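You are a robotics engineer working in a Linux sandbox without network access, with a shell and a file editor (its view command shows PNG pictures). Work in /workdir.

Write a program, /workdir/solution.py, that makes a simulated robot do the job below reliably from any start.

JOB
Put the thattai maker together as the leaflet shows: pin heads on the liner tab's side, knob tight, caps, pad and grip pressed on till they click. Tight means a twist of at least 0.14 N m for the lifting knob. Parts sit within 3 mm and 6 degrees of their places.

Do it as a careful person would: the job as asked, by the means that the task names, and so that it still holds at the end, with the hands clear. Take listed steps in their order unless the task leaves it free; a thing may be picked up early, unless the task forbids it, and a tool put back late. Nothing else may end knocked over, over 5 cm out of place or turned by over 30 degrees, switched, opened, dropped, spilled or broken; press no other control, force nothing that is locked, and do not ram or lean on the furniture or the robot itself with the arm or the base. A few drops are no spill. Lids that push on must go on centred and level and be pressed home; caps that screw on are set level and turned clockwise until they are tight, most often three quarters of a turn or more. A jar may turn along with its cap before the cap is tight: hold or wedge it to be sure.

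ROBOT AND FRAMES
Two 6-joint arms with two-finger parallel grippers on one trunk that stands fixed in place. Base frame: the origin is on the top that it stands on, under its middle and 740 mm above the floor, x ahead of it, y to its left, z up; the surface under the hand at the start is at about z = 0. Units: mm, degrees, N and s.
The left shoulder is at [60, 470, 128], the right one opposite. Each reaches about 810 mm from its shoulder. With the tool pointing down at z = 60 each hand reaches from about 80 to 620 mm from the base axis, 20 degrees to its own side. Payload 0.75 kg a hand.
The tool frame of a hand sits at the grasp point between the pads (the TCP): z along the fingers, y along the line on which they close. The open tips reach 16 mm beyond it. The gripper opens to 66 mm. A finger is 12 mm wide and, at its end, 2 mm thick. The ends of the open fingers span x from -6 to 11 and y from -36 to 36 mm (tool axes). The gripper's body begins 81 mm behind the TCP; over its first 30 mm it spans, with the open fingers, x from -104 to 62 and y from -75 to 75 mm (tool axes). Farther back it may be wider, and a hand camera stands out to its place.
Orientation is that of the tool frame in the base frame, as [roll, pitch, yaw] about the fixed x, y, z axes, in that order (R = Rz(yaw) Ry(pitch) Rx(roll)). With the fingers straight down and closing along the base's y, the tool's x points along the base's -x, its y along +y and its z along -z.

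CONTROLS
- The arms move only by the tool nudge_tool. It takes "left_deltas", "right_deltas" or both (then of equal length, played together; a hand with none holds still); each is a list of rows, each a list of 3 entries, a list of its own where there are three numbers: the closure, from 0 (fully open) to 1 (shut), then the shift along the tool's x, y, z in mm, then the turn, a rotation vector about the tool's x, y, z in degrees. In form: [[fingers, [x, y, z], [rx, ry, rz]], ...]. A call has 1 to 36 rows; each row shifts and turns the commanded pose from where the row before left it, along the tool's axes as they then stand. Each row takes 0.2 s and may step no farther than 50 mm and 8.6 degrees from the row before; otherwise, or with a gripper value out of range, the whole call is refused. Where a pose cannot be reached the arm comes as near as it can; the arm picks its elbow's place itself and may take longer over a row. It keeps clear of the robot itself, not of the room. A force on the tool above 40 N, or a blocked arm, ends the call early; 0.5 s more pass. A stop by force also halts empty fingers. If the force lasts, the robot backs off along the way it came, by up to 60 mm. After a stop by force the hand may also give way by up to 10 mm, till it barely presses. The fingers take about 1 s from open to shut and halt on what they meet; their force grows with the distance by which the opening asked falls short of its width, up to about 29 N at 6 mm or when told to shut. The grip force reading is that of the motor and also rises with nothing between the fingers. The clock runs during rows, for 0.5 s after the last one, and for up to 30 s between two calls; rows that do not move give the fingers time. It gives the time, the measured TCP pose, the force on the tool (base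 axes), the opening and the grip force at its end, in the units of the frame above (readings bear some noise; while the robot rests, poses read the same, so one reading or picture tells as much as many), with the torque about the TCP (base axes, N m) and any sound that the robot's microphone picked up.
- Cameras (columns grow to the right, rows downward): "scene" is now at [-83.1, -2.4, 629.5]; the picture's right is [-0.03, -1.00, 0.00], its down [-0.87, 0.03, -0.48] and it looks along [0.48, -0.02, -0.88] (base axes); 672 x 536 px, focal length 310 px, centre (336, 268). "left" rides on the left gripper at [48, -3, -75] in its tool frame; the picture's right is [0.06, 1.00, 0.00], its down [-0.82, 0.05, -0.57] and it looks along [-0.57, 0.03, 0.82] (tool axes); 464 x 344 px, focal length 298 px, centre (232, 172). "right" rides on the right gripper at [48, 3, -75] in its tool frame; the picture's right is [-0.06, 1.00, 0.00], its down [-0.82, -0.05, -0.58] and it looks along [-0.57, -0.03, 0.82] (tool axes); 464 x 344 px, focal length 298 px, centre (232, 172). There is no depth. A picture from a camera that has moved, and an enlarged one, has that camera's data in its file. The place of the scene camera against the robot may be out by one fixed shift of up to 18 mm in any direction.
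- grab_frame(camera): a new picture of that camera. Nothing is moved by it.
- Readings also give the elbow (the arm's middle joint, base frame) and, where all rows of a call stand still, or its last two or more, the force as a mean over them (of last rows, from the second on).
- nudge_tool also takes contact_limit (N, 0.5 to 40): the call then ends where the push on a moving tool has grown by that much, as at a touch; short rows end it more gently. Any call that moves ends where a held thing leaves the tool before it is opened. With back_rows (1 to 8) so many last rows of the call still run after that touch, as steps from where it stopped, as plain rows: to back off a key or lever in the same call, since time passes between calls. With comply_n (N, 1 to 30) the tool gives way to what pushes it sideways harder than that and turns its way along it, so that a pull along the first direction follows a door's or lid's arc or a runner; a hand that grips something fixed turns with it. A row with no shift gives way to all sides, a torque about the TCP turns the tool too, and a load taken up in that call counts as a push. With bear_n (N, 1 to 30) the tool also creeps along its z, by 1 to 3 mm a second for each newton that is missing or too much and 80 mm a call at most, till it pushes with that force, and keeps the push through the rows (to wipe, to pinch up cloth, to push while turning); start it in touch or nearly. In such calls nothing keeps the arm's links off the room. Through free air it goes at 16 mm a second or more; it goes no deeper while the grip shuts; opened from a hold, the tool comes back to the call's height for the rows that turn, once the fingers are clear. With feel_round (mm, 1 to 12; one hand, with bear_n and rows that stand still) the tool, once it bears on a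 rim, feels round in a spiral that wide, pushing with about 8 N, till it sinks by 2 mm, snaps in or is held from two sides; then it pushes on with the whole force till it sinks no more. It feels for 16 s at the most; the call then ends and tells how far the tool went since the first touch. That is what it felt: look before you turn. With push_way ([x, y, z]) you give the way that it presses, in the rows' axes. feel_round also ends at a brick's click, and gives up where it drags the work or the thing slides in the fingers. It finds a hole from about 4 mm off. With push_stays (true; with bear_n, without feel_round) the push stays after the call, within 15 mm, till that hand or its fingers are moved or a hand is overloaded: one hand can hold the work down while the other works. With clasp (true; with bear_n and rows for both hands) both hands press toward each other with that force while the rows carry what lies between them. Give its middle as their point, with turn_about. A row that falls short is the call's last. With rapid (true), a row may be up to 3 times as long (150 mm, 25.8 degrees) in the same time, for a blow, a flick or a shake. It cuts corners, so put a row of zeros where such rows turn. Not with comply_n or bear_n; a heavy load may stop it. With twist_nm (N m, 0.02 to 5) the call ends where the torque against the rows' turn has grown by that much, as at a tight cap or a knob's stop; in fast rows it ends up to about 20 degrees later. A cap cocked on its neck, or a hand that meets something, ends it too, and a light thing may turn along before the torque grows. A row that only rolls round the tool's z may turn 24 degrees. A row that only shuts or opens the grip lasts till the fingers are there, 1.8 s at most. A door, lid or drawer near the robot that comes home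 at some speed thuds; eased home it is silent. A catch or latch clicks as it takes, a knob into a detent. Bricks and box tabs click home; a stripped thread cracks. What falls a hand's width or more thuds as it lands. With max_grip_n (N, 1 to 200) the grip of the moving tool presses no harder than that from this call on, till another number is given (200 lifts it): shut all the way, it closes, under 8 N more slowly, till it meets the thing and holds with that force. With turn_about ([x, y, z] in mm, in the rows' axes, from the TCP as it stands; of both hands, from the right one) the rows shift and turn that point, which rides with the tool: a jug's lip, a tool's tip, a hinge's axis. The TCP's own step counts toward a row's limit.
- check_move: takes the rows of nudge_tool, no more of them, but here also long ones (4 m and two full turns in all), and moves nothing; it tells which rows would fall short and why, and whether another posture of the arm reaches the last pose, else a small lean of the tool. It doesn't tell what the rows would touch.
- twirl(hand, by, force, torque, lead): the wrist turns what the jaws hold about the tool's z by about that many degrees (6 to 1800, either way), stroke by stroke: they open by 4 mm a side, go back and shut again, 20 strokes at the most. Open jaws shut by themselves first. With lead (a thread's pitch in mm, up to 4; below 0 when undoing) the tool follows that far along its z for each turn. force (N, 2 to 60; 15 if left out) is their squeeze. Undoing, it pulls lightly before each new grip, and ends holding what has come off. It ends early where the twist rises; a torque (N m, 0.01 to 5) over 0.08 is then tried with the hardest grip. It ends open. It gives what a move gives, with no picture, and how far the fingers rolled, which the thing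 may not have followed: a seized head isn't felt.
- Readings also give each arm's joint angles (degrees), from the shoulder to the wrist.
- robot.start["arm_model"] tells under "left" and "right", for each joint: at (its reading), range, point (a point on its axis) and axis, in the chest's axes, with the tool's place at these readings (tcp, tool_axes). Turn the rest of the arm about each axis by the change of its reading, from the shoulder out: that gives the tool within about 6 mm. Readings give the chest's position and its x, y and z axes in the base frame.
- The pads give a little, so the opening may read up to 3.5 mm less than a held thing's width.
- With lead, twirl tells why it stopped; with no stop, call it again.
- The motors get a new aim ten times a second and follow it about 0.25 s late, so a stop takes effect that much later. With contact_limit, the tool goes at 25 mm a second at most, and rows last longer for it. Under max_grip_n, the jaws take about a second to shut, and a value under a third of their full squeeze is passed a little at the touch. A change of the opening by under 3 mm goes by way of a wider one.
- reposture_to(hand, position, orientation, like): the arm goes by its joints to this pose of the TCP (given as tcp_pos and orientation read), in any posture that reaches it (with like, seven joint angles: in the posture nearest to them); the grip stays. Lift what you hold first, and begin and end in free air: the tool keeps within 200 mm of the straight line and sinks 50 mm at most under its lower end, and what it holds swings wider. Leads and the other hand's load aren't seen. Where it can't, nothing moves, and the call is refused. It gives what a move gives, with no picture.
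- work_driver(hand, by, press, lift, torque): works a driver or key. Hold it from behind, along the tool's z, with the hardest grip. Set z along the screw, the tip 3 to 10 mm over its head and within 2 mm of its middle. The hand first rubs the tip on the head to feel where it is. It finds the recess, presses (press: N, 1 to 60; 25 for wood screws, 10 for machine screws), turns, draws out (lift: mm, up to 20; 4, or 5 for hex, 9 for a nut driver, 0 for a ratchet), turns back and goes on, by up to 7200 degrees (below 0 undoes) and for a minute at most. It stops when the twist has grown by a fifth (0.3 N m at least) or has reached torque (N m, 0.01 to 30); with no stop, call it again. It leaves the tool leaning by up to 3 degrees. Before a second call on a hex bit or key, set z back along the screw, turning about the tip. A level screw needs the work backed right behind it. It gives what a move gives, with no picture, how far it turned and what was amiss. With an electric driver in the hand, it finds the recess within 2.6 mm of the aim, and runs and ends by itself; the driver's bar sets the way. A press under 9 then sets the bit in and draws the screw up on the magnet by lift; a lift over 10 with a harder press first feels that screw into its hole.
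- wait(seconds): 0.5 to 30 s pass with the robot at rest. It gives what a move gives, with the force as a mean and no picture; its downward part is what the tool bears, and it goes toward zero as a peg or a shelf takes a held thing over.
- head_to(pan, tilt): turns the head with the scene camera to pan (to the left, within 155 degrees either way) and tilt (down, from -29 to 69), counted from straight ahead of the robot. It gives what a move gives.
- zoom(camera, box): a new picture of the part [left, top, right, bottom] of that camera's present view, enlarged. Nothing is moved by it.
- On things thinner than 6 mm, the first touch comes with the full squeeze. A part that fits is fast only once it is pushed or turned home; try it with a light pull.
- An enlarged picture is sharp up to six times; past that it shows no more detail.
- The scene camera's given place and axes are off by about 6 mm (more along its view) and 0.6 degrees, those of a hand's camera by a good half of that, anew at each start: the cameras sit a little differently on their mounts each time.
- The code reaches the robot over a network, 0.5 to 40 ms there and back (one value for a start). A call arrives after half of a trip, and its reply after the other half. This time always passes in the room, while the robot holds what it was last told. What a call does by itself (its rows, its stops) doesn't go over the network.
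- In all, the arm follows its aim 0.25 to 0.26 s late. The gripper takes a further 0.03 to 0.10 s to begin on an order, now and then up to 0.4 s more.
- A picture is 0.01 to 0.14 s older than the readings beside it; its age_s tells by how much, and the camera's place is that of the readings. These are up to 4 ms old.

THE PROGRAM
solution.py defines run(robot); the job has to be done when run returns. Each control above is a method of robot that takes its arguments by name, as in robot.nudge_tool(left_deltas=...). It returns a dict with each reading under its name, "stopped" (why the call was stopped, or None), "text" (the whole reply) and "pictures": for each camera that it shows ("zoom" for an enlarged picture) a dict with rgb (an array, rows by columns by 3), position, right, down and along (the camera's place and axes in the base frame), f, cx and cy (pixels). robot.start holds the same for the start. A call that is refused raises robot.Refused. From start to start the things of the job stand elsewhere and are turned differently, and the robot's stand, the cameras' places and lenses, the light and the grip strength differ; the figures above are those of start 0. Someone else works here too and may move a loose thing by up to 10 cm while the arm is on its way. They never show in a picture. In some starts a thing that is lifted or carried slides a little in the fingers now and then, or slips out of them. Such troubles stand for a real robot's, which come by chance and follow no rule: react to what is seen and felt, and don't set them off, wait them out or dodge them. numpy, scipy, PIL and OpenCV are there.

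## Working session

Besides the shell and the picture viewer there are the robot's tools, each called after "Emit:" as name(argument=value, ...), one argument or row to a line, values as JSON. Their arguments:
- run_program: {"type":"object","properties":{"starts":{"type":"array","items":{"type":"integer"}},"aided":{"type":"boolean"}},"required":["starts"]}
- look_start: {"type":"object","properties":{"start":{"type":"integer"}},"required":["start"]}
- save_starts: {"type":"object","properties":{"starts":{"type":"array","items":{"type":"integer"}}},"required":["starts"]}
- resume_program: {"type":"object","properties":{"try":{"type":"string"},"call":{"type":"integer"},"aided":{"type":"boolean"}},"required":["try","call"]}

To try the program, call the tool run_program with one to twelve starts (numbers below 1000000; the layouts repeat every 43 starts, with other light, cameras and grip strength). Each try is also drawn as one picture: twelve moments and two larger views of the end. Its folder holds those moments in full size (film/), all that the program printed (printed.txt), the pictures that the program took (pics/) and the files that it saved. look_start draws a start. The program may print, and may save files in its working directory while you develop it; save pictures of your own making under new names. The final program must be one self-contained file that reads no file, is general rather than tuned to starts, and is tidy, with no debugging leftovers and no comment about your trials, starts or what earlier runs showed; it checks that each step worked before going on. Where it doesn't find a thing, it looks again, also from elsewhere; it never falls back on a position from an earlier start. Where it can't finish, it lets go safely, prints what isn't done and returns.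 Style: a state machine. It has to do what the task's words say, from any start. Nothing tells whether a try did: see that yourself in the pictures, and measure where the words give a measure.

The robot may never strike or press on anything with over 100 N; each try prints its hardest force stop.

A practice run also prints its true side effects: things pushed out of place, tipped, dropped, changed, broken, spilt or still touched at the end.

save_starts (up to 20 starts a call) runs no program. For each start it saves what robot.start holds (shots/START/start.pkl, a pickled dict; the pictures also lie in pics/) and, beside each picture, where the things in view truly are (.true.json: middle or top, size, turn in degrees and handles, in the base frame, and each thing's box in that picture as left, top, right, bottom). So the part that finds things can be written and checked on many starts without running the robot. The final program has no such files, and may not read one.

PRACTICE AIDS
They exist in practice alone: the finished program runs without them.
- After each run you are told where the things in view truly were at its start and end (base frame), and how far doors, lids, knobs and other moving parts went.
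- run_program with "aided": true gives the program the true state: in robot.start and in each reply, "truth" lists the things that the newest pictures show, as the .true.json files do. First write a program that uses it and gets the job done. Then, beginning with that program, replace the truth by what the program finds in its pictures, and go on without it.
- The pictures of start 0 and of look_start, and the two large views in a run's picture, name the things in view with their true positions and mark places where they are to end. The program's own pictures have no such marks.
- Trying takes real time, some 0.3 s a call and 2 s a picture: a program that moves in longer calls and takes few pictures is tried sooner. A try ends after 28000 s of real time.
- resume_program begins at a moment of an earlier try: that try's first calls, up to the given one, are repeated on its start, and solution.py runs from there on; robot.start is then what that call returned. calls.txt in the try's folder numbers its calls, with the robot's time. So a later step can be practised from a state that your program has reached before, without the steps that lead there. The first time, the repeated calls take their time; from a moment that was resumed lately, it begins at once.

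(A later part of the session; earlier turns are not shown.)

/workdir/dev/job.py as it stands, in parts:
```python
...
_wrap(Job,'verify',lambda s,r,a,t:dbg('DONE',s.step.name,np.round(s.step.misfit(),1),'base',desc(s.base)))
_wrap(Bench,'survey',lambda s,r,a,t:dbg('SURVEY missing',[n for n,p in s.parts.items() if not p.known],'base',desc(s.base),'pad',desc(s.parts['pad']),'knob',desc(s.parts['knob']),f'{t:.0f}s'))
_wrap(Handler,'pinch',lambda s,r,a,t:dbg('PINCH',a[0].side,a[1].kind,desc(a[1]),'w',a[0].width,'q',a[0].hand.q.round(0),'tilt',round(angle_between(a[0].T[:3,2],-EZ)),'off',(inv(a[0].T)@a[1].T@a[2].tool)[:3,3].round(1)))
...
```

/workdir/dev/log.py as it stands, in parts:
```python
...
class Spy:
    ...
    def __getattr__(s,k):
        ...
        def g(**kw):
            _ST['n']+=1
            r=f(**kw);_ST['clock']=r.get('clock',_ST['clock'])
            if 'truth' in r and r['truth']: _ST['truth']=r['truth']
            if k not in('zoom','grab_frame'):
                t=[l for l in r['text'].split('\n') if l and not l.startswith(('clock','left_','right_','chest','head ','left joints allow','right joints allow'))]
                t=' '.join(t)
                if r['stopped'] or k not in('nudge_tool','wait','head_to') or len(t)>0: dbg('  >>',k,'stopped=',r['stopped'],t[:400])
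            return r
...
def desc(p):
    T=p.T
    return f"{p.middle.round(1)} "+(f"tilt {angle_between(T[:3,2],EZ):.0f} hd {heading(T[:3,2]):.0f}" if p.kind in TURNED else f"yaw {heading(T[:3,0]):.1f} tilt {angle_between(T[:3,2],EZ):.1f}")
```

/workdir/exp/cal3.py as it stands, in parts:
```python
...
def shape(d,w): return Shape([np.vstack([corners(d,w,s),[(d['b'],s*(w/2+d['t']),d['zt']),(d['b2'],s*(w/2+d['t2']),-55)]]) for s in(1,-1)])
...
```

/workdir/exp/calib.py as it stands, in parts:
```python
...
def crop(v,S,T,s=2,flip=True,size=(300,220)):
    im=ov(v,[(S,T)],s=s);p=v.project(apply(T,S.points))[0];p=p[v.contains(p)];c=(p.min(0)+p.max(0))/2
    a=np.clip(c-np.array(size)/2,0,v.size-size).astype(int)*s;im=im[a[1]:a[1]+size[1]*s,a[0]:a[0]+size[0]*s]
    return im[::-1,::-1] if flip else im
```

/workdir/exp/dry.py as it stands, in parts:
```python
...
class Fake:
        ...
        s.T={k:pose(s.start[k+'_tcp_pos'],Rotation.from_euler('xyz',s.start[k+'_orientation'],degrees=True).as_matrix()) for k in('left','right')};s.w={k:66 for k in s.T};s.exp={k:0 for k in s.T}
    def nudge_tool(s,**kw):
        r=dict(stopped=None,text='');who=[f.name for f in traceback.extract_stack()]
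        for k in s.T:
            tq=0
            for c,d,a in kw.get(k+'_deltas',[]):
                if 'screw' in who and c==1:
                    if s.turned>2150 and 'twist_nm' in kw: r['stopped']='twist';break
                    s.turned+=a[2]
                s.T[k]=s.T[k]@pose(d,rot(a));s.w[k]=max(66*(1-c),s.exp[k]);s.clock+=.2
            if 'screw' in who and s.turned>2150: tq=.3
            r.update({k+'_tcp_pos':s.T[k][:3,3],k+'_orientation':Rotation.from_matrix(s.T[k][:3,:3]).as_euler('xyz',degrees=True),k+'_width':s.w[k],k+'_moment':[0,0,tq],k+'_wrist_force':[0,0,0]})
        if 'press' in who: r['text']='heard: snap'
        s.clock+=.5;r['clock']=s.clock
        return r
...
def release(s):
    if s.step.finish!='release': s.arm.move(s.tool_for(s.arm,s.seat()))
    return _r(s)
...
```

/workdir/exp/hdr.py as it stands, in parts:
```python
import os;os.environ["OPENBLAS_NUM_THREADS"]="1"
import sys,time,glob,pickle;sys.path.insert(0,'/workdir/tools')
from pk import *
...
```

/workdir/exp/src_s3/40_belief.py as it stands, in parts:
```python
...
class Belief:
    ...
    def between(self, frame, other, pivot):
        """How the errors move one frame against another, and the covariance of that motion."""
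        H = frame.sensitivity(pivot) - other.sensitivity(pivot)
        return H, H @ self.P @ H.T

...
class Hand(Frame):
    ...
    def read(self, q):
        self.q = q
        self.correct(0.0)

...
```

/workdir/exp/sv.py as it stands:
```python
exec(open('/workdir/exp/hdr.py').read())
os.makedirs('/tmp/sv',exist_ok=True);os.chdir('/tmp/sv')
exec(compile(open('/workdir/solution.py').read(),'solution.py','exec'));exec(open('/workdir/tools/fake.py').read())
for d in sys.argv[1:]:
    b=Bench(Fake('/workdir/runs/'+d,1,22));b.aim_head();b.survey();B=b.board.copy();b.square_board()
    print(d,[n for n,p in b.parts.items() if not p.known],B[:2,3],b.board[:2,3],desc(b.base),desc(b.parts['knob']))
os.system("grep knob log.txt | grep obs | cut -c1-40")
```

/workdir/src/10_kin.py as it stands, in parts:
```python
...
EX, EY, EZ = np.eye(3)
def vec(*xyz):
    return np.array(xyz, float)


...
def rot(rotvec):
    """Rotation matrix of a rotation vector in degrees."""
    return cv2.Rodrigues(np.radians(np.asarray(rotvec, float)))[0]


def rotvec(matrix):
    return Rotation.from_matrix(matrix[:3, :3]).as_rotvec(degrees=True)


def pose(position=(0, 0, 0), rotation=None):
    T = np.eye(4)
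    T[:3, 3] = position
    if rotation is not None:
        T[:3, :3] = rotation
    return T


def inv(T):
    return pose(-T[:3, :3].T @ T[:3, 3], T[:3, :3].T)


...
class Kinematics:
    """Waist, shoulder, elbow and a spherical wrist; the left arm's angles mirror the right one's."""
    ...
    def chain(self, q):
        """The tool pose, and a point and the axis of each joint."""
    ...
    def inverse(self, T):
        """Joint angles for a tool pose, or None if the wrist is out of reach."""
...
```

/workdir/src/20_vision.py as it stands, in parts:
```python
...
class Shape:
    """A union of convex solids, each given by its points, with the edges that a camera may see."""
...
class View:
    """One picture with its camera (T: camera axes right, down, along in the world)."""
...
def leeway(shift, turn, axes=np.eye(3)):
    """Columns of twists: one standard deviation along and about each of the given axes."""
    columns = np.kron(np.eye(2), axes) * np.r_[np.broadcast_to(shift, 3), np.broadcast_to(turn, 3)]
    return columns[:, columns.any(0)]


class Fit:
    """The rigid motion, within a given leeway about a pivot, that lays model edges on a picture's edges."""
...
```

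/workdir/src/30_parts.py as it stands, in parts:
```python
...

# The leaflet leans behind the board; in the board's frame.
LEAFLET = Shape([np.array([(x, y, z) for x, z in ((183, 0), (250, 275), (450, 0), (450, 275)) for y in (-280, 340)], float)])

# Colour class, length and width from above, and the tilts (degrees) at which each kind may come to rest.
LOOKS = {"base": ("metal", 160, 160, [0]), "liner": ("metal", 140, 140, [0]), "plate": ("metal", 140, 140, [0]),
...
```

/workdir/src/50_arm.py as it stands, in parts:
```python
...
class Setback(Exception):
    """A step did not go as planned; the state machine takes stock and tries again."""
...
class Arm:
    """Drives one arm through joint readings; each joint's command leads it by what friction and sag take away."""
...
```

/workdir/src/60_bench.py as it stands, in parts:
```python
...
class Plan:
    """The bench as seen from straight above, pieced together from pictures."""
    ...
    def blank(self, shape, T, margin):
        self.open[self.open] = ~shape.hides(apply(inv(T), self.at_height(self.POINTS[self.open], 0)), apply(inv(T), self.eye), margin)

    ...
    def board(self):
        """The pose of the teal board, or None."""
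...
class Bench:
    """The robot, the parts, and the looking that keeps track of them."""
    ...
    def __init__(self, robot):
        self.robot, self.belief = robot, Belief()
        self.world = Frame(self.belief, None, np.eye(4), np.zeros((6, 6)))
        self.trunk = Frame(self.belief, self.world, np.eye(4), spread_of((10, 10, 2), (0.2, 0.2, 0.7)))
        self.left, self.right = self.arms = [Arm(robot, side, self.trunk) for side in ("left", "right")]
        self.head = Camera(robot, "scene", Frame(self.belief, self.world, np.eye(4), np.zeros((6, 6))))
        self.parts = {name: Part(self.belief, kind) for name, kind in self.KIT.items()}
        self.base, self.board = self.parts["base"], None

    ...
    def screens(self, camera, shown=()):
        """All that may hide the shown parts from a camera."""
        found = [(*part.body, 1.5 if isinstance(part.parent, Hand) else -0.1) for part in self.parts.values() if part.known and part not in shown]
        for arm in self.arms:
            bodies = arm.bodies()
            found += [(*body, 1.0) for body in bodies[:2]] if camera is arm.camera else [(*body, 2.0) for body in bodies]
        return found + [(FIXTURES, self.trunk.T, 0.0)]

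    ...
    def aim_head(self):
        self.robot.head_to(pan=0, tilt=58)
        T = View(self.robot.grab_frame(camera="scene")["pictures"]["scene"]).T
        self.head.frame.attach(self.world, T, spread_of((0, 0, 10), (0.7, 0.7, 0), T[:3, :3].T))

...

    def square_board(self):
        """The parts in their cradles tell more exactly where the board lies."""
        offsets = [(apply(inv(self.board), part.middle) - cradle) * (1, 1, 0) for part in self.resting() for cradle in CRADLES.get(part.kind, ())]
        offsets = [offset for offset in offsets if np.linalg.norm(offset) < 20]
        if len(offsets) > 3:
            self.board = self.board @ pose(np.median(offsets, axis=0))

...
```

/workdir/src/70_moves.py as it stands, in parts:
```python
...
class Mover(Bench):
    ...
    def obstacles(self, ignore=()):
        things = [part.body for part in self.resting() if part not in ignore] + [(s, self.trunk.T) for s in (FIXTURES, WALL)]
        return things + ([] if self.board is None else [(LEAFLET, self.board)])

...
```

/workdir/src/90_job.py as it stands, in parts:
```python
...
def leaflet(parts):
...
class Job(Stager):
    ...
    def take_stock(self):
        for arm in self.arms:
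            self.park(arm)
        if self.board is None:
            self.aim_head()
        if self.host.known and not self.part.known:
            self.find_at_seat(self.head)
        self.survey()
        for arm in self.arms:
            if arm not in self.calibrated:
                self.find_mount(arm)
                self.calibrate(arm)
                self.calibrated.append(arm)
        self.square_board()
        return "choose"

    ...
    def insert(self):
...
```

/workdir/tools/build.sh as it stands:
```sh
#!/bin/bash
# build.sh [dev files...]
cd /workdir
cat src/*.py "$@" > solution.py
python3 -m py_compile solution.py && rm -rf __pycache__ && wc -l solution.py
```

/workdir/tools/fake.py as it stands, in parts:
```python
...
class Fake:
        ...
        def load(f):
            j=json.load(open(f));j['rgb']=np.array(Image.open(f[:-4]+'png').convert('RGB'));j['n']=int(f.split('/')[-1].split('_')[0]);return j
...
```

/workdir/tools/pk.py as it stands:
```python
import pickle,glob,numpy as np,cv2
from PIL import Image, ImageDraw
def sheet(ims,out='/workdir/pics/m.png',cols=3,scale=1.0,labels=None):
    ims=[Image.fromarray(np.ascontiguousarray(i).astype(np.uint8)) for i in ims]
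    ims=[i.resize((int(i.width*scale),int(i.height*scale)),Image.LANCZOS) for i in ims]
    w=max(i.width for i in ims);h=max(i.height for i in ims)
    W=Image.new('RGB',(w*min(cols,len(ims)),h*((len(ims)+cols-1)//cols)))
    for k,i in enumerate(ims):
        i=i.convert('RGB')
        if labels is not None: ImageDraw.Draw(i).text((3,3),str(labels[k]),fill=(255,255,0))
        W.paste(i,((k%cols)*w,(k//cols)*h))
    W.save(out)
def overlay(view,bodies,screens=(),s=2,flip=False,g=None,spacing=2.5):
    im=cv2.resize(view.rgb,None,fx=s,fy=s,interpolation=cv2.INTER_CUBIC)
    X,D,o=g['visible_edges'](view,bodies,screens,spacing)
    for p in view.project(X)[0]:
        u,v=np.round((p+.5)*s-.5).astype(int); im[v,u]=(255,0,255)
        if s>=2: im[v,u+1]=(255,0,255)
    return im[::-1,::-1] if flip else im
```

```bash
cd /workdir && sed -i 's/s\.seat()/s.step.seat()/g; s/^    def nudge_tool(s,\*\*kw):/    def check_move(s,**kw): return dict(text="",stopped=None)\n&/' exp/dry.py && sed -i "s/if k not in('zoom','grab_frame'):/if k not in('zoom','grab_frame','check_move'):/" dev/log.py && tools/build.sh dev/log.py dev/job.py && (timeout 300 python3 exp/dry.py 7 2>&1 | tail -4 & python3 exp/sv.py 023_start29 2>&1 | tail -3; wait); python3 -m pyflakes solution.py 2>&1 | head -5
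```

```text
2123 solution.py
[0 0s]    obs scene knob 0.77 n32 [ 0.  
023_start29 ['pad'] [326.05   5.  ] [323.6    3.31] [343.6   3.   49. ] yaw -90.7 tilt 0.0 [141.3 362.3  13.8] tilt 91 hd -47
7 1044s cpu18 slid0 laid2 OK
python3.13: No module named pyflakes
```

Emit:
run_program(
  starts=[50,72,15,33,10,9],
)

```text
start 50: the program ran to its end; ended at 1445 s after 868 calls; force stops 0; side effects: none; picture: runs/026_start50/film.png
truly, at the start (base frame, mm): hinged base middle [324.0, -20.0, 47.0], turned -90.0 degrees; liner disc middle [358.0, -274.0, 24.0], turned -84.0 degrees; top plate middle [387.0, 192.0, 23.0], turned -6.0 degrees; lever arm middle [255.0, -261.0, 32.0], turned 180.0 degrees; hinge pin middle [185.0, -211.0, 32.0], turned 90.0 degrees; hinge pin middle [185.0, -321.0, 32.0], turned 90.0 degrees; pressure pad middle [129.0, 331.0, 11.0], turned -81.0 degrees; lifting knob middle [85.0, 254.0, 14.0], turned 77.0 degrees; hand grip middle [185.0, 216.0, 34.0], turned -90.0 degrees; pin cap middle [230.0, 99.0, 32.0], turned -90.0 degrees; pin cap middle [175.0, 99.0, 32.0], turned -90.0 degrees; checked cloth middle [599.0, -399.0, 16.0], its own corners [[633.0, -364.0, 1.0], [575.0, -300.0, 3.0], [542.0, -469.0, 7.0], [697.0, -483.0, 1.0]], 29% lying open; teal parts board middle [305.0, -20.0, 16.0], turned -90.0 degrees; thattai maker leaflet middle [624.0, -57.0, 133.0], turned -91.0 degrees
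truly, at the end (base frame, mm): hinged base middle [297.0, -4.0, 47.0], turned -88.0 degrees; liner disc middle [299.0, -20.0, 44.0], turned -88.0 degrees; top plate middle [313.0, 14.0, 45.0], turned -90.0 degrees; lever arm middle [288.0, -3.0, 69.0], turned -88.0 degrees; hinge pin middle [206.0, -8.0, 69.0], turned -165.0 degrees; hinge pin middle [388.0, -3.0, 43.0], turned -178.0 degrees; pressure pad middle [283.0, -2.0, 55.0], turned 81.0 degrees; lifting knob middle [297.0, 86.0, 55.0], turned 122.0 degrees; hand grip middle [360.0, 0.0, 69.0], turned 88.0 degrees; pin cap middle [205.0, 24.0, 69.0], turned -178.0 degrees; pin cap middle [387.0, 29.0, 43.0], turned -178.0 degrees; checked cloth middle [599.0, -399.0, 16.0], its own corners [[633.0, -364.0, 1.0], [575.0, -300.0, 3.0], [542.0, -469.0, 7.0], [697.0, -483.0, 1.0]], 29% lying open
The thattai maker is put together.

start 72: the program ran to its end; ended at 1393 s after 793 calls; force stops 0; side effects: none; picture: runs/026_start72/film.png
truly, at the start (base frame, mm): hinged base middle [336.0, 10.0, 47.0], turned -90.0 degrees; liner disc middle [381.0, -296.0, 24.0], turned 172.0 degrees; top plate middle [387.0, 265.0, 23.0], turned -90.0 degrees; lever arm middle [266.0, -231.0, 32.0], turned 180.0 degrees; hinge pin middle [196.0, -181.0, 32.0], turned 89.0 degrees; hinge pin middle [195.0, -291.0, 32.0], turned 89.0 degrees; pressure pad middle [82.0, 270.0, 7.0], turned 0.0 degrees; lifting knob middle [132.0, 366.0, 14.0], turned 43.0 degrees; hand grip middle [198.0, 246.0, 34.0], turned -90.0 degrees; pin cap middle [242.0, 129.0, 32.0], turned -90.0 degrees; pin cap middle [187.0, 129.0, 32.0], turned -90.0 degrees; checked cloth middle [599.0, -349.0, 16.0], its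 own corners [[633.0, -314.0, 1.0], [575.0, -250.0, 3.0], [542.0, -419.0, 7.0], [697.0, -433.0, 1.0]], 29% lying open; teal parts board middle [317.0, 10.0, 16.0], turned -90.0 degrees; thattai maker leaflet middle [619.0, 39.0, 133.0], turned -91.0 degrees
truly, at the end (base frame, mm): hinged base middle [290.0, 17.0, 47.0], turned -89.0 degrees; liner disc middle [292.0, 2.0, 44.0], turned -89.0 degrees; top plate middle [305.0, 34.0, 45.0], turned -90.0 degrees; lever arm middle [280.0, 18.0, 69.0], turned -89.0 degrees; hinge pin middle [199.0, 13.0, 69.0], turned 1.0 degrees; hinge pin middle [381.0, 16.0, 43.0], turned -95.0 degrees; pressure pad middle [275.0, 18.0, 55.0], turned 90.0 degrees; lifting knob middle [291.0, 106.0, 55.0], turned -96.0 degrees; hand grip middle [352.0, 19.0, 69.0], turned 90.0 degrees; pin cap middle [198.0, 45.0, 69.0], turned 1.0 degrees; pin cap middle [380.0, 48.0, 43.0], turned -179.0 degrees; checked cloth middle [599.0, -349.0, 16.0], its own corners [[633.0, -314.0, 1.0], [575.0, -250.0, 3.0], [542.0, -419.0, 7.0], [697.0, -433.0, 1.0]], 29% lying open
The thattai maker is put together.

start 15: the program ran to its end; ended at 1292 s after 713 calls; force stops 0; side effects: none; picture: runs/026_start15/film.png
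truly, at the start (base frame, mm): hinged base middle [364.0, 16.0, 47.0], turned -91.0 degrees; liner disc middle [424.0, -324.0, 24.0], turned 108.0 degrees; top plate middle [260.0, 434.0, 19.0], turned 87.0 degrees; lever arm middle [293.0, -224.0, 32.0], turned 179.0 degrees; hinge pin middle [223.0, -173.0, 32.0], turned 89.0 degrees; hinge pin middle [222.0, -283.0, 32.0], turned 89.0 degrees; pressure pad middle [173.0, 229.0, 13.0], turned 66.0 degrees; lifting knob middle [334.0, 144.0, 26.0], turned 37.0 degrees; hand grip middle [228.0, 253.0, 34.0], turned -91.0 degrees; pin cap middle [272.0, 136.0, 32.0], turned -91.0 degrees; pin cap middle [217.0, 137.0, 32.0], turned -91.0 degrees; checked cloth middle [649.0, -349.0, 16.0], its own corners [[683.0, -314.0, 1.0], [625.0, -250.0, 3.0], [592.0, -419.0, 7.0], [747.0, -433.0, 1.0]], 29% lying open
truly, at the end (base frame, mm): hinged base middle [298.0, 16.0, 47.0], turned -88.0 degrees; liner disc middle [299.0, 1.0, 44.0], turned -87.0 degrees; top plate middle [313.0, 34.0, 45.0], turned -89.0 degrees; lever arm middle [287.0, 16.0, 69.0], turned -88.0 degrees; hinge pin middle [207.0, 11.0, 69.0], turned -160.0 degrees; hinge pin middle [389.0, 18.0, 43.0], turned -101.0 degrees; pressure pad middle [284.0, 18.0, 55.0], turned 106.0 degrees; lifting knob middle [297.0, 106.0, 55.0], turned 112.0 degrees; hand grip middle [360.0, 19.0, 69.0], turned 91.0 degrees; pin cap middle [205.0, 43.0, 69.0], turned 2.0 degrees; pin cap middle [387.0, 50.0, 43.0], turned -178.0 degrees; checked cloth middle [649.0, -349.0, 16.0], its own corners [[683.0, -314.0, 1.0], [625.0, -250.0, 3.0], [592.0, -419.0, 7.0], [747.0, -433.0, 1.0]], 29% lying open
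The thattai maker is put together.

start 33: the program ran to its end; ended at 101 s after 50 calls; force stops 0; side effects: none; picture: runs/026_start33/film.png
truly, at the start (base frame, mm): hinged base middle [285.0, -2.0, 47.0], turned -85.0 degrees; liner disc middle [375.0, -277.0, 24.0], turned 9.0 degrees; top plate middle [387.0, 223.0, 23.0], turned -3.0 degrees; lever arm middle [258.0, -245.0, 32.0], turned -180.0 degrees; hinge pin middle [188.0, -195.0, 32.0], turned 90.0 degrees; hinge pin middle [188.0, -305.0, 32.0], turned 90.0 degrees; pressure pad middle [195.0, 366.0, 19.0], turned -123.0 degrees; lifting knob middle [240.0, 304.0, 26.0], turned -176.0 degrees; hand grip middle [186.0, 232.0, 34.0], turned -90.0 degrees; pin cap middle [231.0, 115.0, 32.0], turned -90.0 degrees; pin cap middle [176.0, 115.0, 32.0], turned -90.0 degrees; checked cloth middle [599.0, -399.0, 16.0], its own corners [[633.0, -364.0, 1.0], [575.0, -300.0, 3.0], [542.0, -469.0, 7.0], [697.0, -483.0, 1.0]], 29% lying open
truly, at the end (base frame, mm): hinged base middle [285.0, -2.0, 47.0], turned -85.0 degrees; liner disc middle [375.0, -277.0, 24.0], turned 9.0 degrees; top plate middle [387.0, 223.0, 23.0], turned -3.0 degrees; lever arm middle [258.0, -245.0, 32.0], turned -180.0 degrees; hinge pin middle [188.0, -195.0, 32.0], turned 90.0 degrees; hinge pin middle [188.0, -305.0, 32.0], turned 90.0 degrees; pressure pad middle [195.0, 366.0, 19.0], turned -123.0 degrees; lifting knob middle [240.0, 304.0, 26.0], turned -176.0 degrees; hand grip middle [186.0, 232.0, 34.0], turned -90.0 degrees; pin cap middle [231.0, 115.0, 32.0], turned -90.0 degrees; pin cap middle [176.0, 115.0, 32.0], turned -90.0 degrees; checked cloth middle [599.0, -399.0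, 16.0], its own corners [[633.0, -364.0, 1.0], [575.0, -300.0, 3.0], [542.0, -469.0, 7.0], [697.0, -483.0, 1.0]], 29% lying open
liner: no hand can take the liner as it lies
liner: no hand can take the liner as it lies
liner: no hand can take the liner as it lies
liner: no hand can take the liner as it lies
liner: no hand can take the liner as it lies
liner: no hand can take the liner as it lies
liner: no hand can take the liner as it lies
liner: no hand can take the liner as it lies
Not done: liner, plate, low pin, low cap, knob, pad, lever, high pin, high cap, grip

start 10: the program ran to its end; ended at 1362 s after 730 calls; force stops 0; side effects: none; picture: runs/026_start10/film.png
truly, at the start (base frame, mm): hinged base middle [377.0, -23.0, 47.0], turned -7.0 degrees; liner disc middle [393.0, -359.0, 24.0], turned -5.0 degrees; top plate middle [361.0, 270.0, 23.0], turned 121.0 degrees; lever arm middle [257.0, -251.0, 32.0], turned 179.0 degrees; hinge pin middle [188.0, -199.0, 32.0], turned 89.0 degrees; hinge pin middle [186.0, -309.0, 32.0], turned 89.0 degrees; pressure pad middle [109.0, 357.0, 7.0], turned 49.0 degrees; lifting knob middle [187.0, 68.0, 26.0], turned -95.0 degrees; hand grip middle [196.0, 228.0, 34.0], turned -91.0 degrees; pin cap middle [239.0, 110.0, 32.0], turned -91.0 degrees; pin cap middle [184.0, 111.0, 32.0], turned -91.0 degrees; teal parts board middle [312.0, -11.0, 16.0], turned -91.0 degrees; thattai maker leaflet middle [621.0, -63.0, 133.0], turned -89.0 degrees
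truly, at the end (base frame, mm): hinged base middle [276.0, 6.0, 47.0], turned -88.0 degrees; liner disc middle [278.0, -10.0, 44.0], turned -88.0 degrees; top plate middle [292.0, 22.0, 45.0], turned -89.0 degrees; lever arm middle [266.0, 5.0, 69.0], turned -89.0 degrees; hinge pin middle [185.0, 1.0, 69.0], turned -5.0 degrees; hinge pin middle [367.0, 6.0, 43.0], turned -143.0 degrees; pressure pad middle [263.0, 6.0, 55.0], turned 156.0 degrees; lifting knob middle [276.0, 94.0, 55.0], turned 75.0 degrees; hand grip middle [338.0, 6.0, 69.0], turned 88.0 degrees; pin cap middle [184.0, 33.0, 69.0], turned 2.0 degrees; pin cap middle [366.0, 38.0, 43.0], turned 1.0 degrees; checked cloth middle [599.0, -399.0, 16.0], its own corners [[633.0, -364.0, 1.0], [575.0, -300.0, 3.0], [542.0, -469.0, 7.0], [697.0, -483.0, 1.0]], 29% lying open
The thattai maker is put together.

start 9: the program ran to its end; ended at 1323 s after 758 calls; force stops 0; side effects: none; picture: runs/026_start9/film.png
truly, at the start (base frame, mm): hinged base middle [395.0, 28.0, 47.0], turned 174.0 degrees; liner disc middle [392.0, -332.0, 24.0], turned -111.0 degrees; top plate middle [419.0, 394.0, 23.0], turned -160.0 degrees; lever arm middle [269.0, -203.0, 32.0], turned 175.0 degrees; hinge pin middle [203.0, -147.0, 32.0], turned 86.0 degrees; hinge pin middle [194.0, -257.0, 32.0], turned 86.0 degrees; pressure pad middle [175.0, 201.0, 13.0], turned -169.0 degrees; lifting knob middle [234.0, 74.0, 26.0], turned -133.0 degrees; hand grip middle [237.0, 278.0, 34.0], turned -95.0 degrees; pin cap middle [272.0, 158.0, 32.0], turned -95.0 degrees; pin cap middle [218.0, 162.0, 32.0], turned -95.0 degrees; checked cloth middle [649.0, -349.0, 16.0], its own corners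 [[683.0, -314.0, 1.0], [625.0, -250.0, 3.0], [592.0, -419.0, 7.0], [747.0, -433.0, 1.0]], 29% lying open
truly, at the end (base frame, mm): hinged base middle [274.0, 17.0, 47.0], turned -91.0 degrees; liner disc middle [276.0, 1.0, 44.0], turned -91.0 degrees; top plate middle [290.0, 34.0, 45.0], turned -93.0 degrees; lever arm middle [264.0, 19.0, 69.0], turned -90.0 degrees; hinge pin middle [365.0, 13.0, 43.0], turned -105.0 degrees; hinge pin middle [183.0, 17.0, 69.0], turned 179.0 degrees; pressure pad middle [260.0, 19.0, 55.0], turned -133.0 degrees; lifting knob middle [279.0, 107.0, 55.0], turned 146.0 degrees; hand grip middle [336.0, 19.0, 69.0], turned 89.0 degrees; pin cap middle [184.0, 49.0, 69.0], turned -1.0 degrees; pin cap middle [366.0, 45.0, 43.0], turned -1.0 degrees; checked cloth middle [649.0, -349.0, 16.0], its own corners [[683.0, -314.0, 1.0], [625.0, -250.0, 3.0], [592.0, -419.0, 7.0], [747.0, -433.0, 1.0]], 29% lying open
The thattai maker is put together.
```

```bash
cd /workdir; cat > tools/sb.sh <<'EOF'
#!/bin/bash
for d in /workdir/runs/$1_*; do echo "-- $(basename $d)"; grep SETBACK $d/log.txt | sed 's/^\[\([0-9]*\) [0-9]*s\] SETBACK/\1/' | cut -c1-${2:-120}; done
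EOF
chmod +x tools/sb.sh; tools/sb.sh 026
```

```text
-- 026_start10
-- 026_start15
-- 026_start33
34 liner regrasp no hand can take the liner as it lies @ 
36 liner regrasp no hand can take the liner as it lies @ 
38 liner regrasp no hand can take the liner as it lies @ 
40 liner regrasp no hand can take the liner as it lies @ 
42 liner regrasp no hand can take the liner as it lies @ 
44 liner regrasp no hand can take the liner as it lies @ 
46 liner regrasp no hand can take the liner as it lies @ 
48 liner regrasp no hand can take the liner as it lies @ 
-- 026_start50
-- 026_start72
-- 026_start9
```

```bash
cd /workdir; cp -r src exp/src_s4a; python3 - <<'EOF'
from PIL import Image
import glob,json
ims=[Image.open(sorted(glob.glob(f'/workdir/runs/026_start{s}/pics/*_scene.png'))[1]).crop((0,0,672,400)) for s in (33,50)]
m=Image.new('RGB',(1344,400));[m.paste(im,(672*i,0)) for i,im in enumerate(ims)];m.save('/workdir/pics/m.png')
import numpy as np
R=[]
for s in range(43):
    try: t=json.load(open(glob.glob(f'/workdir/shots/{s}/pics/*scene.true.json')[0]))
    except Exception as e: continue
    t=t if isinstance(t,list) else t.get('things',t)
    L=[x for x in t if 'leaflet' in x['name']];B=[x for x in t if 'lever' in x['name']]
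    if L and B: R.append([*(np.array(L[0]['centre'])-B[0]['centre']+(-50,-241,32)),L[0]['yaw']]);l=L[0]
print(l);R=np.array(R);print(len(R),R.min(0),R.max(0))
EOF
```

```text
{'name': 'thattai maker leaflet', 'centre': [652.0, -33.0, 133.0], 'size': [420.0, 193.0, 265.0], 'yaw': -95.0, 'tilt': 0, 'foot_top_z': [0.0, 265.0], 'box': [264, 142, 423, 256]}
31 [288. -58. 133. -95.] [344. 106. 133. -85.]
```

View /workdir/pics/m.png

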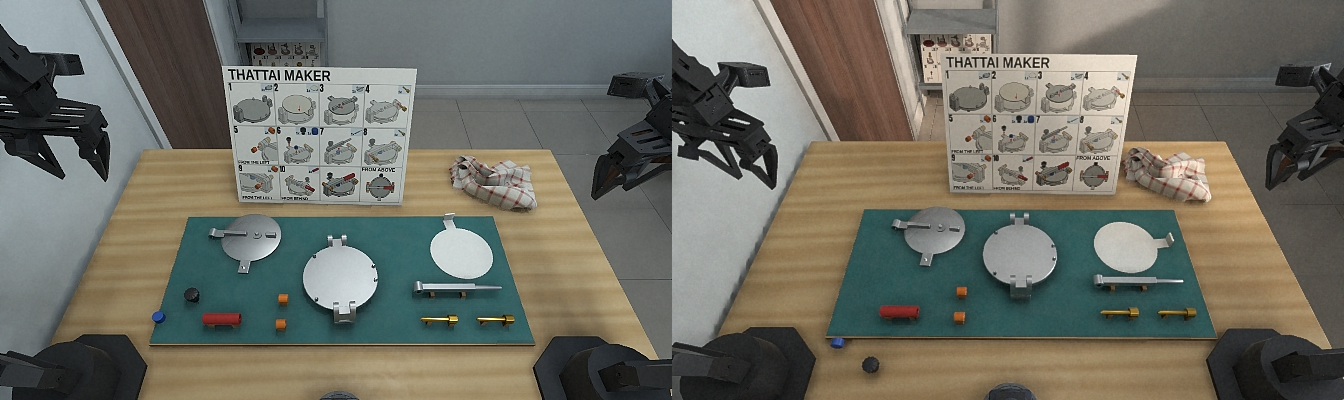

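```bash
cd /workdir && cat > /tmp/e6.py <<'EOF'
import sys,re; sys.path.insert(0,'/workdir/tools'); from ed import *
between(PAR,'# The leaflet leans','# Colour class','''# The leaflet leans behind the board: its card and the room that it takes, from the middle of its lower edge,
# and all the room that it may take, in the board's frame.
CARD = Shape([np.array([(x, y, z) for x, z in ((0, 1), (70, 265), (1, 1), (71, 264.7)) for y in (-210, 210)], float)])
LEAFLET = Shape([np.array([(x, y, z) for x, z in ((-8, 0), (65, 275), (200, 0), (200, 275)) for y in (-218, 218)], float)])
BACKGROUND = Shape([np.array([(x, y, z) for x, z in ((183, 0), (250, 275), (450, 0), (450, 275)) for y in (-280, 340)], float)])

''')
sub(BEN,'self.base, self.board = self.parts["base"], None','self.base, self.board, self.leaflet = self.parts["base"], None, None')
sub(BEN,'''        if self.board is None:
            self.board = plan.board()
        if self.board is None:
            raise Setback("the parts board is not in sight")
        plan.blank(LEAFLET, self.board, -15.0)''','''        if self.board is None:
            self.find_furniture(plan)
        plan.blank(*self.leaflet, -8.0)''')
sub(BEN,'''    def square_board(self):''','''    def find_furniture(self, plan):
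        """The board, and the leaflet behind it; if the leaflet's card is not made out, all the room there is shunned."""
        self.board = plan.board()
        if self.board is None:
            raise Setback("the parts board is not in sight")
        view, trials = self.head.view(), []
        for y in range(-75, 130, 25):
            T = self.board @ pose((215, y, 0))
            fit = Fit(view, [(CARD, T)], T[:3, 3], leeway((20, 15, 4), (0.3, 1, 3)), self.screens(self.head))
            trials.append((-fit.score, fit.motion @ T))
        score, T = cheapest(trials)
        self.leaflet = (LEAFLET, T) if -score > self.SURE else (BACKGROUND, self.board)

    def square_board(self):''')
sub(MOV,'[(LEAFLET, self.board)]','[self.leaflet]')
sub('/workdir/dev/job.py',"'base',desc(s.base),'pad'","'leaflet',s.leaflet[0] is LEAFLET,s.leaflet[1][:3,3].round(),'base',desc(s.base),'pad'")
EOF
python3 /tmp/e6.py; grep -n "board" exp/dry.py | cut -c1-200; cat > /tmp/a.py <<'EOF'
exec(open('/workdir/exp/hdr.py').read());exec(open('/workdir/tools/fake.py').read())
_c=cheapest
def cheapest(o):
    o=list(o);print(np.round(sorted(x[0] for x in o),2)[[0,1,2,4,6]],end=' ');return _c(o)
for d in sorted(glob.glob('/workdir/runs/02[36]_*')):
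    b=Bench(Fake(d,1,8));b.aim_head();c=b.head
    plan=Plan([c.view(vec(280, y, 0), 290) for y in (-250, 250)],[(s,T,3.) for s,T,_ in b.screens(c)]);b.find_furniture(plan)
    T=inv(b.board)@b.leaflet[1];print(d[-7:],T[:3,3].round(),rotvec(T).round(1))
EOF
python3 /tmp/a.py
```

```text
35:    if J.board is not None: return
36:    b=th.get('board') or [dict(centre=vec(*th[k]['centre'])-CRADLES[k][0],yaw=0) for k in('lever','grip') if k in th][0];J.board=pose((*b['centre'][:2],0),rot(EZ*((b['yaw']+45)%90-45)));used={}
39:            k=used[p.kind]=used.get(p.kind,-1)+1;R=[T for n,T in ref['bodies'] if n==p.kind][0][:3,:3];c=apply(J.board,CRADLES[p.kind][k])
41:            t=th.get(p.kind) or dict(centre=apply(J.board,dict(pad=(73,131,19),knob=(-208,269,14),liner=(80,-266,24),plate=(70,255,23))[p.kind]),yaw=-90,tilt=0)
[-0.76 -0.76 -0.75 -0.74 -0.66] _start1 [274.  26.   7.] [-0.   0.4  2.6]
[-0.64 -0.64 -0.63 -0.63 -0.47] start16 [242.  71.   4.] [-0.1  0.9 -0.4]
[-0.64 -0.64 -0.63 -0.62 -0.6 ] _start2 [231.  15.   3.] [ 0.   0.4 -0.3]
[-0.54 -0.53 -0.53 -0.53 -0.5 ] start27 [0. 0. 0.] [0. 0. 0.]
[-0.69 -0.69 -0.68 -0.67 -0.64] start29 [228.  35.   2.] [ 0.1  0.4 -2.7]
[-0.68 -0.68 -0.66 -0.64 -0.62] _start7 [218. -18.  11.] [-0.1  1.4 -0.1]
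[-0.61 -0.6  -0.59 -0.59 -0.49] start10 [296.  53.   8.] [-0.   0.4  2.1]
[-0.7  -0.69 -0.69 -0.58 -0.57] start15 [228. 117.   1.] [-0.   0.6 -6. ]
[-0.72 -0.65 -0.64 -0.63 -0.62] start33 [277.  55.   8.] [ 0.1  0.4 -1.5]
[-0.64 -0.64 -0.64 -0.64 -0.53] start50 [245. -35.   1.] [ 0.1  0.3 -2.5]
[-0.67 -0.65 -0.65 -0.56 -0.55] start72 [276.  35.   6.] [ 0.1  0.6 -1.3]
[-0.66 -0.65 -0.64 -0.64 -0.63] _start9 [249. -19.  -0.] [-0.  -0.   2.8]
```

```bash
cd /workdir && cat > /tmp/b.py <<'EOF'
exec(open('/workdir/exp/hdr.py').read());exec(open('/workdir/tools/fake.py').read())
for d,P in (('026_start50',[(268,55),(465,55),(276,193),(444,194)]),('026_start33',[(222,66),(417,69),(238,202),(402,205)])):
    v=View(Fake('/workdir/runs/'+d,1,8).P[0]);r=np.c_[(np.array(P)-v.centre)/v.f,np.ones(4)]@v.T[:3,:3].T;e=v.T[:3,3]
    for a,b in((0,1),(2,3)):
        A,B=r[a]/r[a,2],r[b]/r[b,2];k=-420/np.linalg.norm(A-B);print((e+A*k).round(),(e+B*k).round())
EOF
python3 /tmp/b.py
```

```text
[686. 144. 265.] [ 686. -276.  265.]
[526. 149.  18.] [ 523. -271.   18.]
[666. 247. 265.] [ 654. -173.  265.]
[509. 251.  10.] [ 500. -169.   10.]
```

```bash
cd /workdir && python3 - <<'EOF'
import sys,re; sys.path.insert(0,'/workdir/tools'); from ed import *
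sub(PAR,'((0, 1), (70, 265), (1, 1), (71, 264.7))','((0, 7), (150, 264), (1, 6.4), (151, 263.4))')
sub(PAR,'((-8, 0), (65, 275), (200, 0), (200, 275))','((-14, 0), (145, 275), (200, 0), (200, 275))')
sub(PAR,'((183, 0), (250, 275), (450, 0), (450, 275))','((175, 0), (330, 275), (450, 0), (450, 275))')
sub('/workdir/exp/dry.py',";used={}",";used={};J.leaflet=(BACKGROUND,J.board)")
EOF
python3 /tmp/a.py
```

```text
[-0.96 -0.96 -0.96 -0.96 -0.95] _start1 [206.  22.   2.] [-0.   0.1  2.9]
[-0.93 -0.93 -0.93 -0.93 -0.58] start16 [213.  69.  10.] [-0.  -0.4  1.4]
[-0.96 -0.96 -0.96 -0.96 -0.96] _start2 [210.   0.   3.] [0.  0.2 1.8]
[-0.56 -0.56 -0.55 -0.55 -0.54] start27 [0. 0. 0.] [0. 0. 0.]
[-0.96 -0.96 -0.96 -0.96 -0.95] start29 [203.  32.   4.] [ 0.  -0.1 -1.3]
[-0.97 -0.97 -0.97 -0.97 -0.56] _start7 [218. -35.   5.] [ 0.   0.1 -0.3]
[-0.91 -0.91 -0.9  -0.88 -0.48] start10 [207. -49.  13.] [-0.1 -0.9  2.4]
[-0.9  -0.9  -0.9  -0.89 -0.54] start15 [202. 118.   3.] [-0.   0.1 -4.5]
[-0.96 -0.96 -0.96 -0.96 -0.96] start33 [209.  53.   3.] [-0.   0.1 -1.5]
[-0.88 -0.88 -0.88 -0.88 -0.54] start50 [219. -36.   4.] [-0.   0.1 -0.6]
[-0.88 -0.88 -0.88 -0.88 -0.87] start72 [203.  32.   4.] [ 0.  -0.  -1.3]
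[-0.96 -0.96 -0.96 -0.95 -0.94] _start9 [227. -16.   0.] [-0.1  0.2  4.7]
```

```bash
cd /workdir && python3 - <<'EOF'
import sys,re; sys.path.insert(0,'/workdir/tools'); from ed import *
sub(BEN,'''        for y in range(-75, 130, 25):
            T = self.board @ pose((215, y, 0))''','''        for x, y, yaw in itertools.product((195, 225), range(-60, 121, 45), (-3, 3)):
            T = self.board @ pose((x, y, 3), rot(EZ * yaw))''')
sub(BEN,'if -score > self.SURE else','if -score > 0.72 else')
EOF
sed -i 's/02\[36\]_\*/023_start[12]?/' /tmp/a.py; time python3 /tmp/a.py
cat > exp/lead.py <<'EOF'
exec(open('/workdir/exp/hdr.py').read())
def loadmoves(d):
    M=[]
    with open(d+'/moves.pkl','rb') as f:
        while True:
            try: M.append(pickle.load(f))
            except EOFError: break
    for m in M:
        K=Kinematics(m['side']);m['c']=np.array([K.inverse(T) for T in m['cmd']]);m['run']=d
    return M
EOF
cat > /tmp/c.py <<'EOF'
exec(open('/workdir/exp/lead.py').read())
M=[m for m in loadmoves('/workdir/runs/026_start72') if m['side']=='left']
for m in M[20:44]:
    c=m['c'];g=m['goal'];j=[1,2]
    print(m['n'],len(c),m['load'],'F' if g and g[1] else 'C' if g else '-',f"dt{m['t1']-m['t0']:.1f}",'move',(m['q']-m['q0'])[j],'peak lag',(c[max(-3,-len(c))]-m['q'])[j],'end lag',(c[-1]-m['q'])[j],'miss',(m['q']-g[0][-1])[j] if g else '')
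EOF
python3 /tmp/c.py
```

```text
[-0.94 -0.94 -0.94 -0.94 -0.94] start16 [211.  69.  11.] [-0.1 -0.2  1.3]
[-0.57 -0.57 -0.56 -0.56 -0.56] start27 [0. 0. 0.] [0. 0. 0.]
[-0.97 -0.96 -0.96 -0.96 -0.96] start29 [202.  31.   5.] [ 0.1  0.1 -1.1]
71 27 None F dt6.0 move [23.25 16.94] peak lag [0.21 0.53] end lag [-0.49  0.14] miss [ 0.23 -0.05]
89 27 None F dt5.8 move [-23.06 -16.45] peak lag [-0.45 -0.75] end lag [ 0.17 -0.36] miss [-0.26  0.25]
95 25 None F dt5.4 move [23.15 10.89] peak lag [0.15 0.57] end lag [-0.43  0.15] miss [ 0.22 -0.22]
97 10 None F dt2.6 move [1.99 2.18] peak lag [0.32 0.44] end lag [-0.24 -0.01] miss [-0.13  0.08]
99 11 None F dt2.7 move [2.33 1.22] peak lag [0.22 0.56] end lag [-0.33  0.1 ] miss [ 0.03 -0.06]
100 8 None C dt1.9 move [0.58 0.06] peak lag [0.13 0.77] end lag [-0.42  0.31] miss [ 0.11 -0.27]
101 3 None - dt1.4 move [-0.01 -0.02] peak lag [-0.41  0.32] end lag [-0.41  0.32] miss 
102 15 plate F dt3.3 move [-4.89 -3.85] peak lag [-1.53 -0.69] end lag [-0.99 -0.22] miss [ 0.14 -0.24]
103 31 plate F dt6.7 move [ 24.48 -40.61] peak lag [-0.37 -0.5 ] end lag [-0.95 -0.08] miss [-0.45 -0.03]
111 12 plate F dt3.8 move [1.53 1.18] peak lag [-0.36  0.52] end lag [-1.06  0.13] miss [-0.01 -0.26]
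112 7 plate F dt1.7 move [0.03 0.32] peak lag [-0.98  0.42] end lag [-1.08 -0.08] miss [0.02 0.06]
113 7 plate F dt1.7 move [-0.05 -0.26] peak lag [-1.18 -0.08] end lag [-1.02  0.18] miss [-0.03 -0.21]
114 7 plate F dt1.8 move [0.03 0.43] peak lag [-0.7   0.22] end lag [-1.03 -0.28] miss [-0.    0.22]
118 13 plate C dt3.3 move [0.78 0.6 ] peak lag [-0.38  0.5 ] end lag [-1.08  0.02] miss [ 0.05 -0.12]
122 32 plate C dt7.3 move [ 1.31 -2.11] peak lag [-1.92  0.32] end lag [-1.21 -0.16] miss [0.2  0.07]
126 13 plate C dt3.6 move [ 0.9  -0.33] peak lag [-0.3   0.65] end lag [-1.    0.17] miss [-0.01 -0.25]
130 8 plate - dt2.5 move [0.07 0.09] peak lag [-0.23  0.38] end lag [-0.23  0.38] miss 
131 3 None - dt1.1 move [ 0.04 -0.05] peak lag [-0.27  0.43] end lag [-0.27  0.43] miss 
132 3 None - dt1.1 move [ 0.01 -0.01] peak lag [-0.29  0.43] end lag [-0.29  0.43] miss 
134 15 None F dt3.4 move [-1.69 -4.75] peak lag [-2.14  0.36] end lag [-1.44  0.83] miss [ 1.17 -0.47]
135 3 None - dt1.5 move [-0.06 -0.  ] peak lag [-1.39  0.83] end lag [-1.39  0.83] miss 
140 43 None F dt10.5 move [-51.16  35.21] peak lag [-0.55  0.01] end lag [ 0.19 -0.43] miss [-1.    0.67]
153 3 None - dt1.0 move [-0.04  0.03] peak lag [ 0.22 -0.46] end lag [ 0.22 -0.46] miss 
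154 30 None F dt6.4 move [27.55 -3.17] peak lag [-0.04  0.07] end lag [-0.77  0.35] miss [ 0.38 -0.26]
real	0m11.708s
user	0m10.747s
sys	0m0.469s
```

```bash
cd /workdir && cat > /tmp/c.py <<'EOF'
exec(open('/workdir/exp/lead.py').read())
A=[m for d in sorted(glob.glob('/workdir/runs/026_*')) for m in loadmoves(d)]
pickle.dump(A,open('/tmp/A.pkl','wb'))
F=[m for m in A if m['goal'] and m['goal'][1] and m['ok'] and m['load'] not in('plate','base')]
grp=sorted({(m['run'],m['side']) for m in F})
for j in range(5):
    X=[];y=[];miss=[];big=[]
    for m in F:
        p=m['goal'][0];b=([m['q0']]+p)[-2];s=np.sign(p[-1][j]-b[j]);q=m['q']
        if abs(m['c'][-3][j]-m['c'][-1][j])<.3*Arm.SLACK[j] or abs(q[j]-m['q0'][j])<.3: continue
        P=Kinematics('right').chain(q);r=lambda x:np.hypot(*(x-P[1][0])[:2])*np.sign((x-P[1][0])[:2]@[np.cos(np.radians(q[0])),np.sin(np.radians(q[0]))])/300
        e,w,t=r(P[1][2]),r(P[1][3]),r(P[0][:3,3]);mv=q[j]-m['q0'][j]
        G=[(m['run'],m['side'])==g for g in grp]
        X.append([s,s*e,s*w,e,w,t,np.tanh(mv/2),np.tanh(mv/10),mv/50]+G+[s*g*.3 for g in G]);y.append(m['c'][-3][j]-q[j]);miss.append(q[j]-p[-1][j]);big.append(len(p)>8)
    X,y,miss,big=map(np.array,(X,y,miss,big));w=np.linalg.solve(X.T@X+.1*np.eye(X.shape[1]),X.T@y);e=y-X@w
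    print(j,len(y),'now',miss[~big].std().round(2),miss[big].std().round(2),'fit',e[~big].std().round(2),e[big].std().round(2),'ac',np.corrcoef(e[1:],e[:-1])[0,1].round(2),w[:9],'grp',w[9:9+len(grp)].std().round(2),(.3*w[9+len(grp):]).std().round(2))
EOF
python3 /tmp/c.py; python3 - <<'EOF'
from PIL import Image
import glob
Image.open(sorted(glob.glob('/workdir/runs/023_start27/pics/*_scene.png'))[1]).crop((100,0,560,260)).save('/workdir/pics/m.png')
EOF
```

```text
0 437 now 0.14 0.25 fit 0.22 0.27 ac -0.02 [ 0.49  0.49 -0.42  0.14 -0.37  0.12 -0.04  0.1  -0.09] grp 0.21 0.13
1 647 now 0.32 0.49 fit 0.26 0.31 ac 0.31 [ 0.53  0.6  -0.03 -0.11 -0.59 -0.24 -0.15  0.19 -0.12] grp 0.25 0.06
2 692 now 0.25 0.36 fit 0.35 0.37 ac 0.42 [ 0.44  0.27 -0.11  0.16  0.11  0.18 -0.    0.01 -0.06] grp 0.34 0.05
3 483 now 0.36 0.45 fit 0.41 0.37 ac 0.3 [-0.11 -0.42  0.31  1.97 -2.38  1.06  0.14 -0.15  0.1 ] grp 0.51 0.08
4 709 now 0.23 0.33 fit 0.34 0.3 ac 0.41 [ 0.08 -0.12  0.06  0.01 -0.16 -0.29  0.24 -0.28  0.12] grp 0.16 0.05
```

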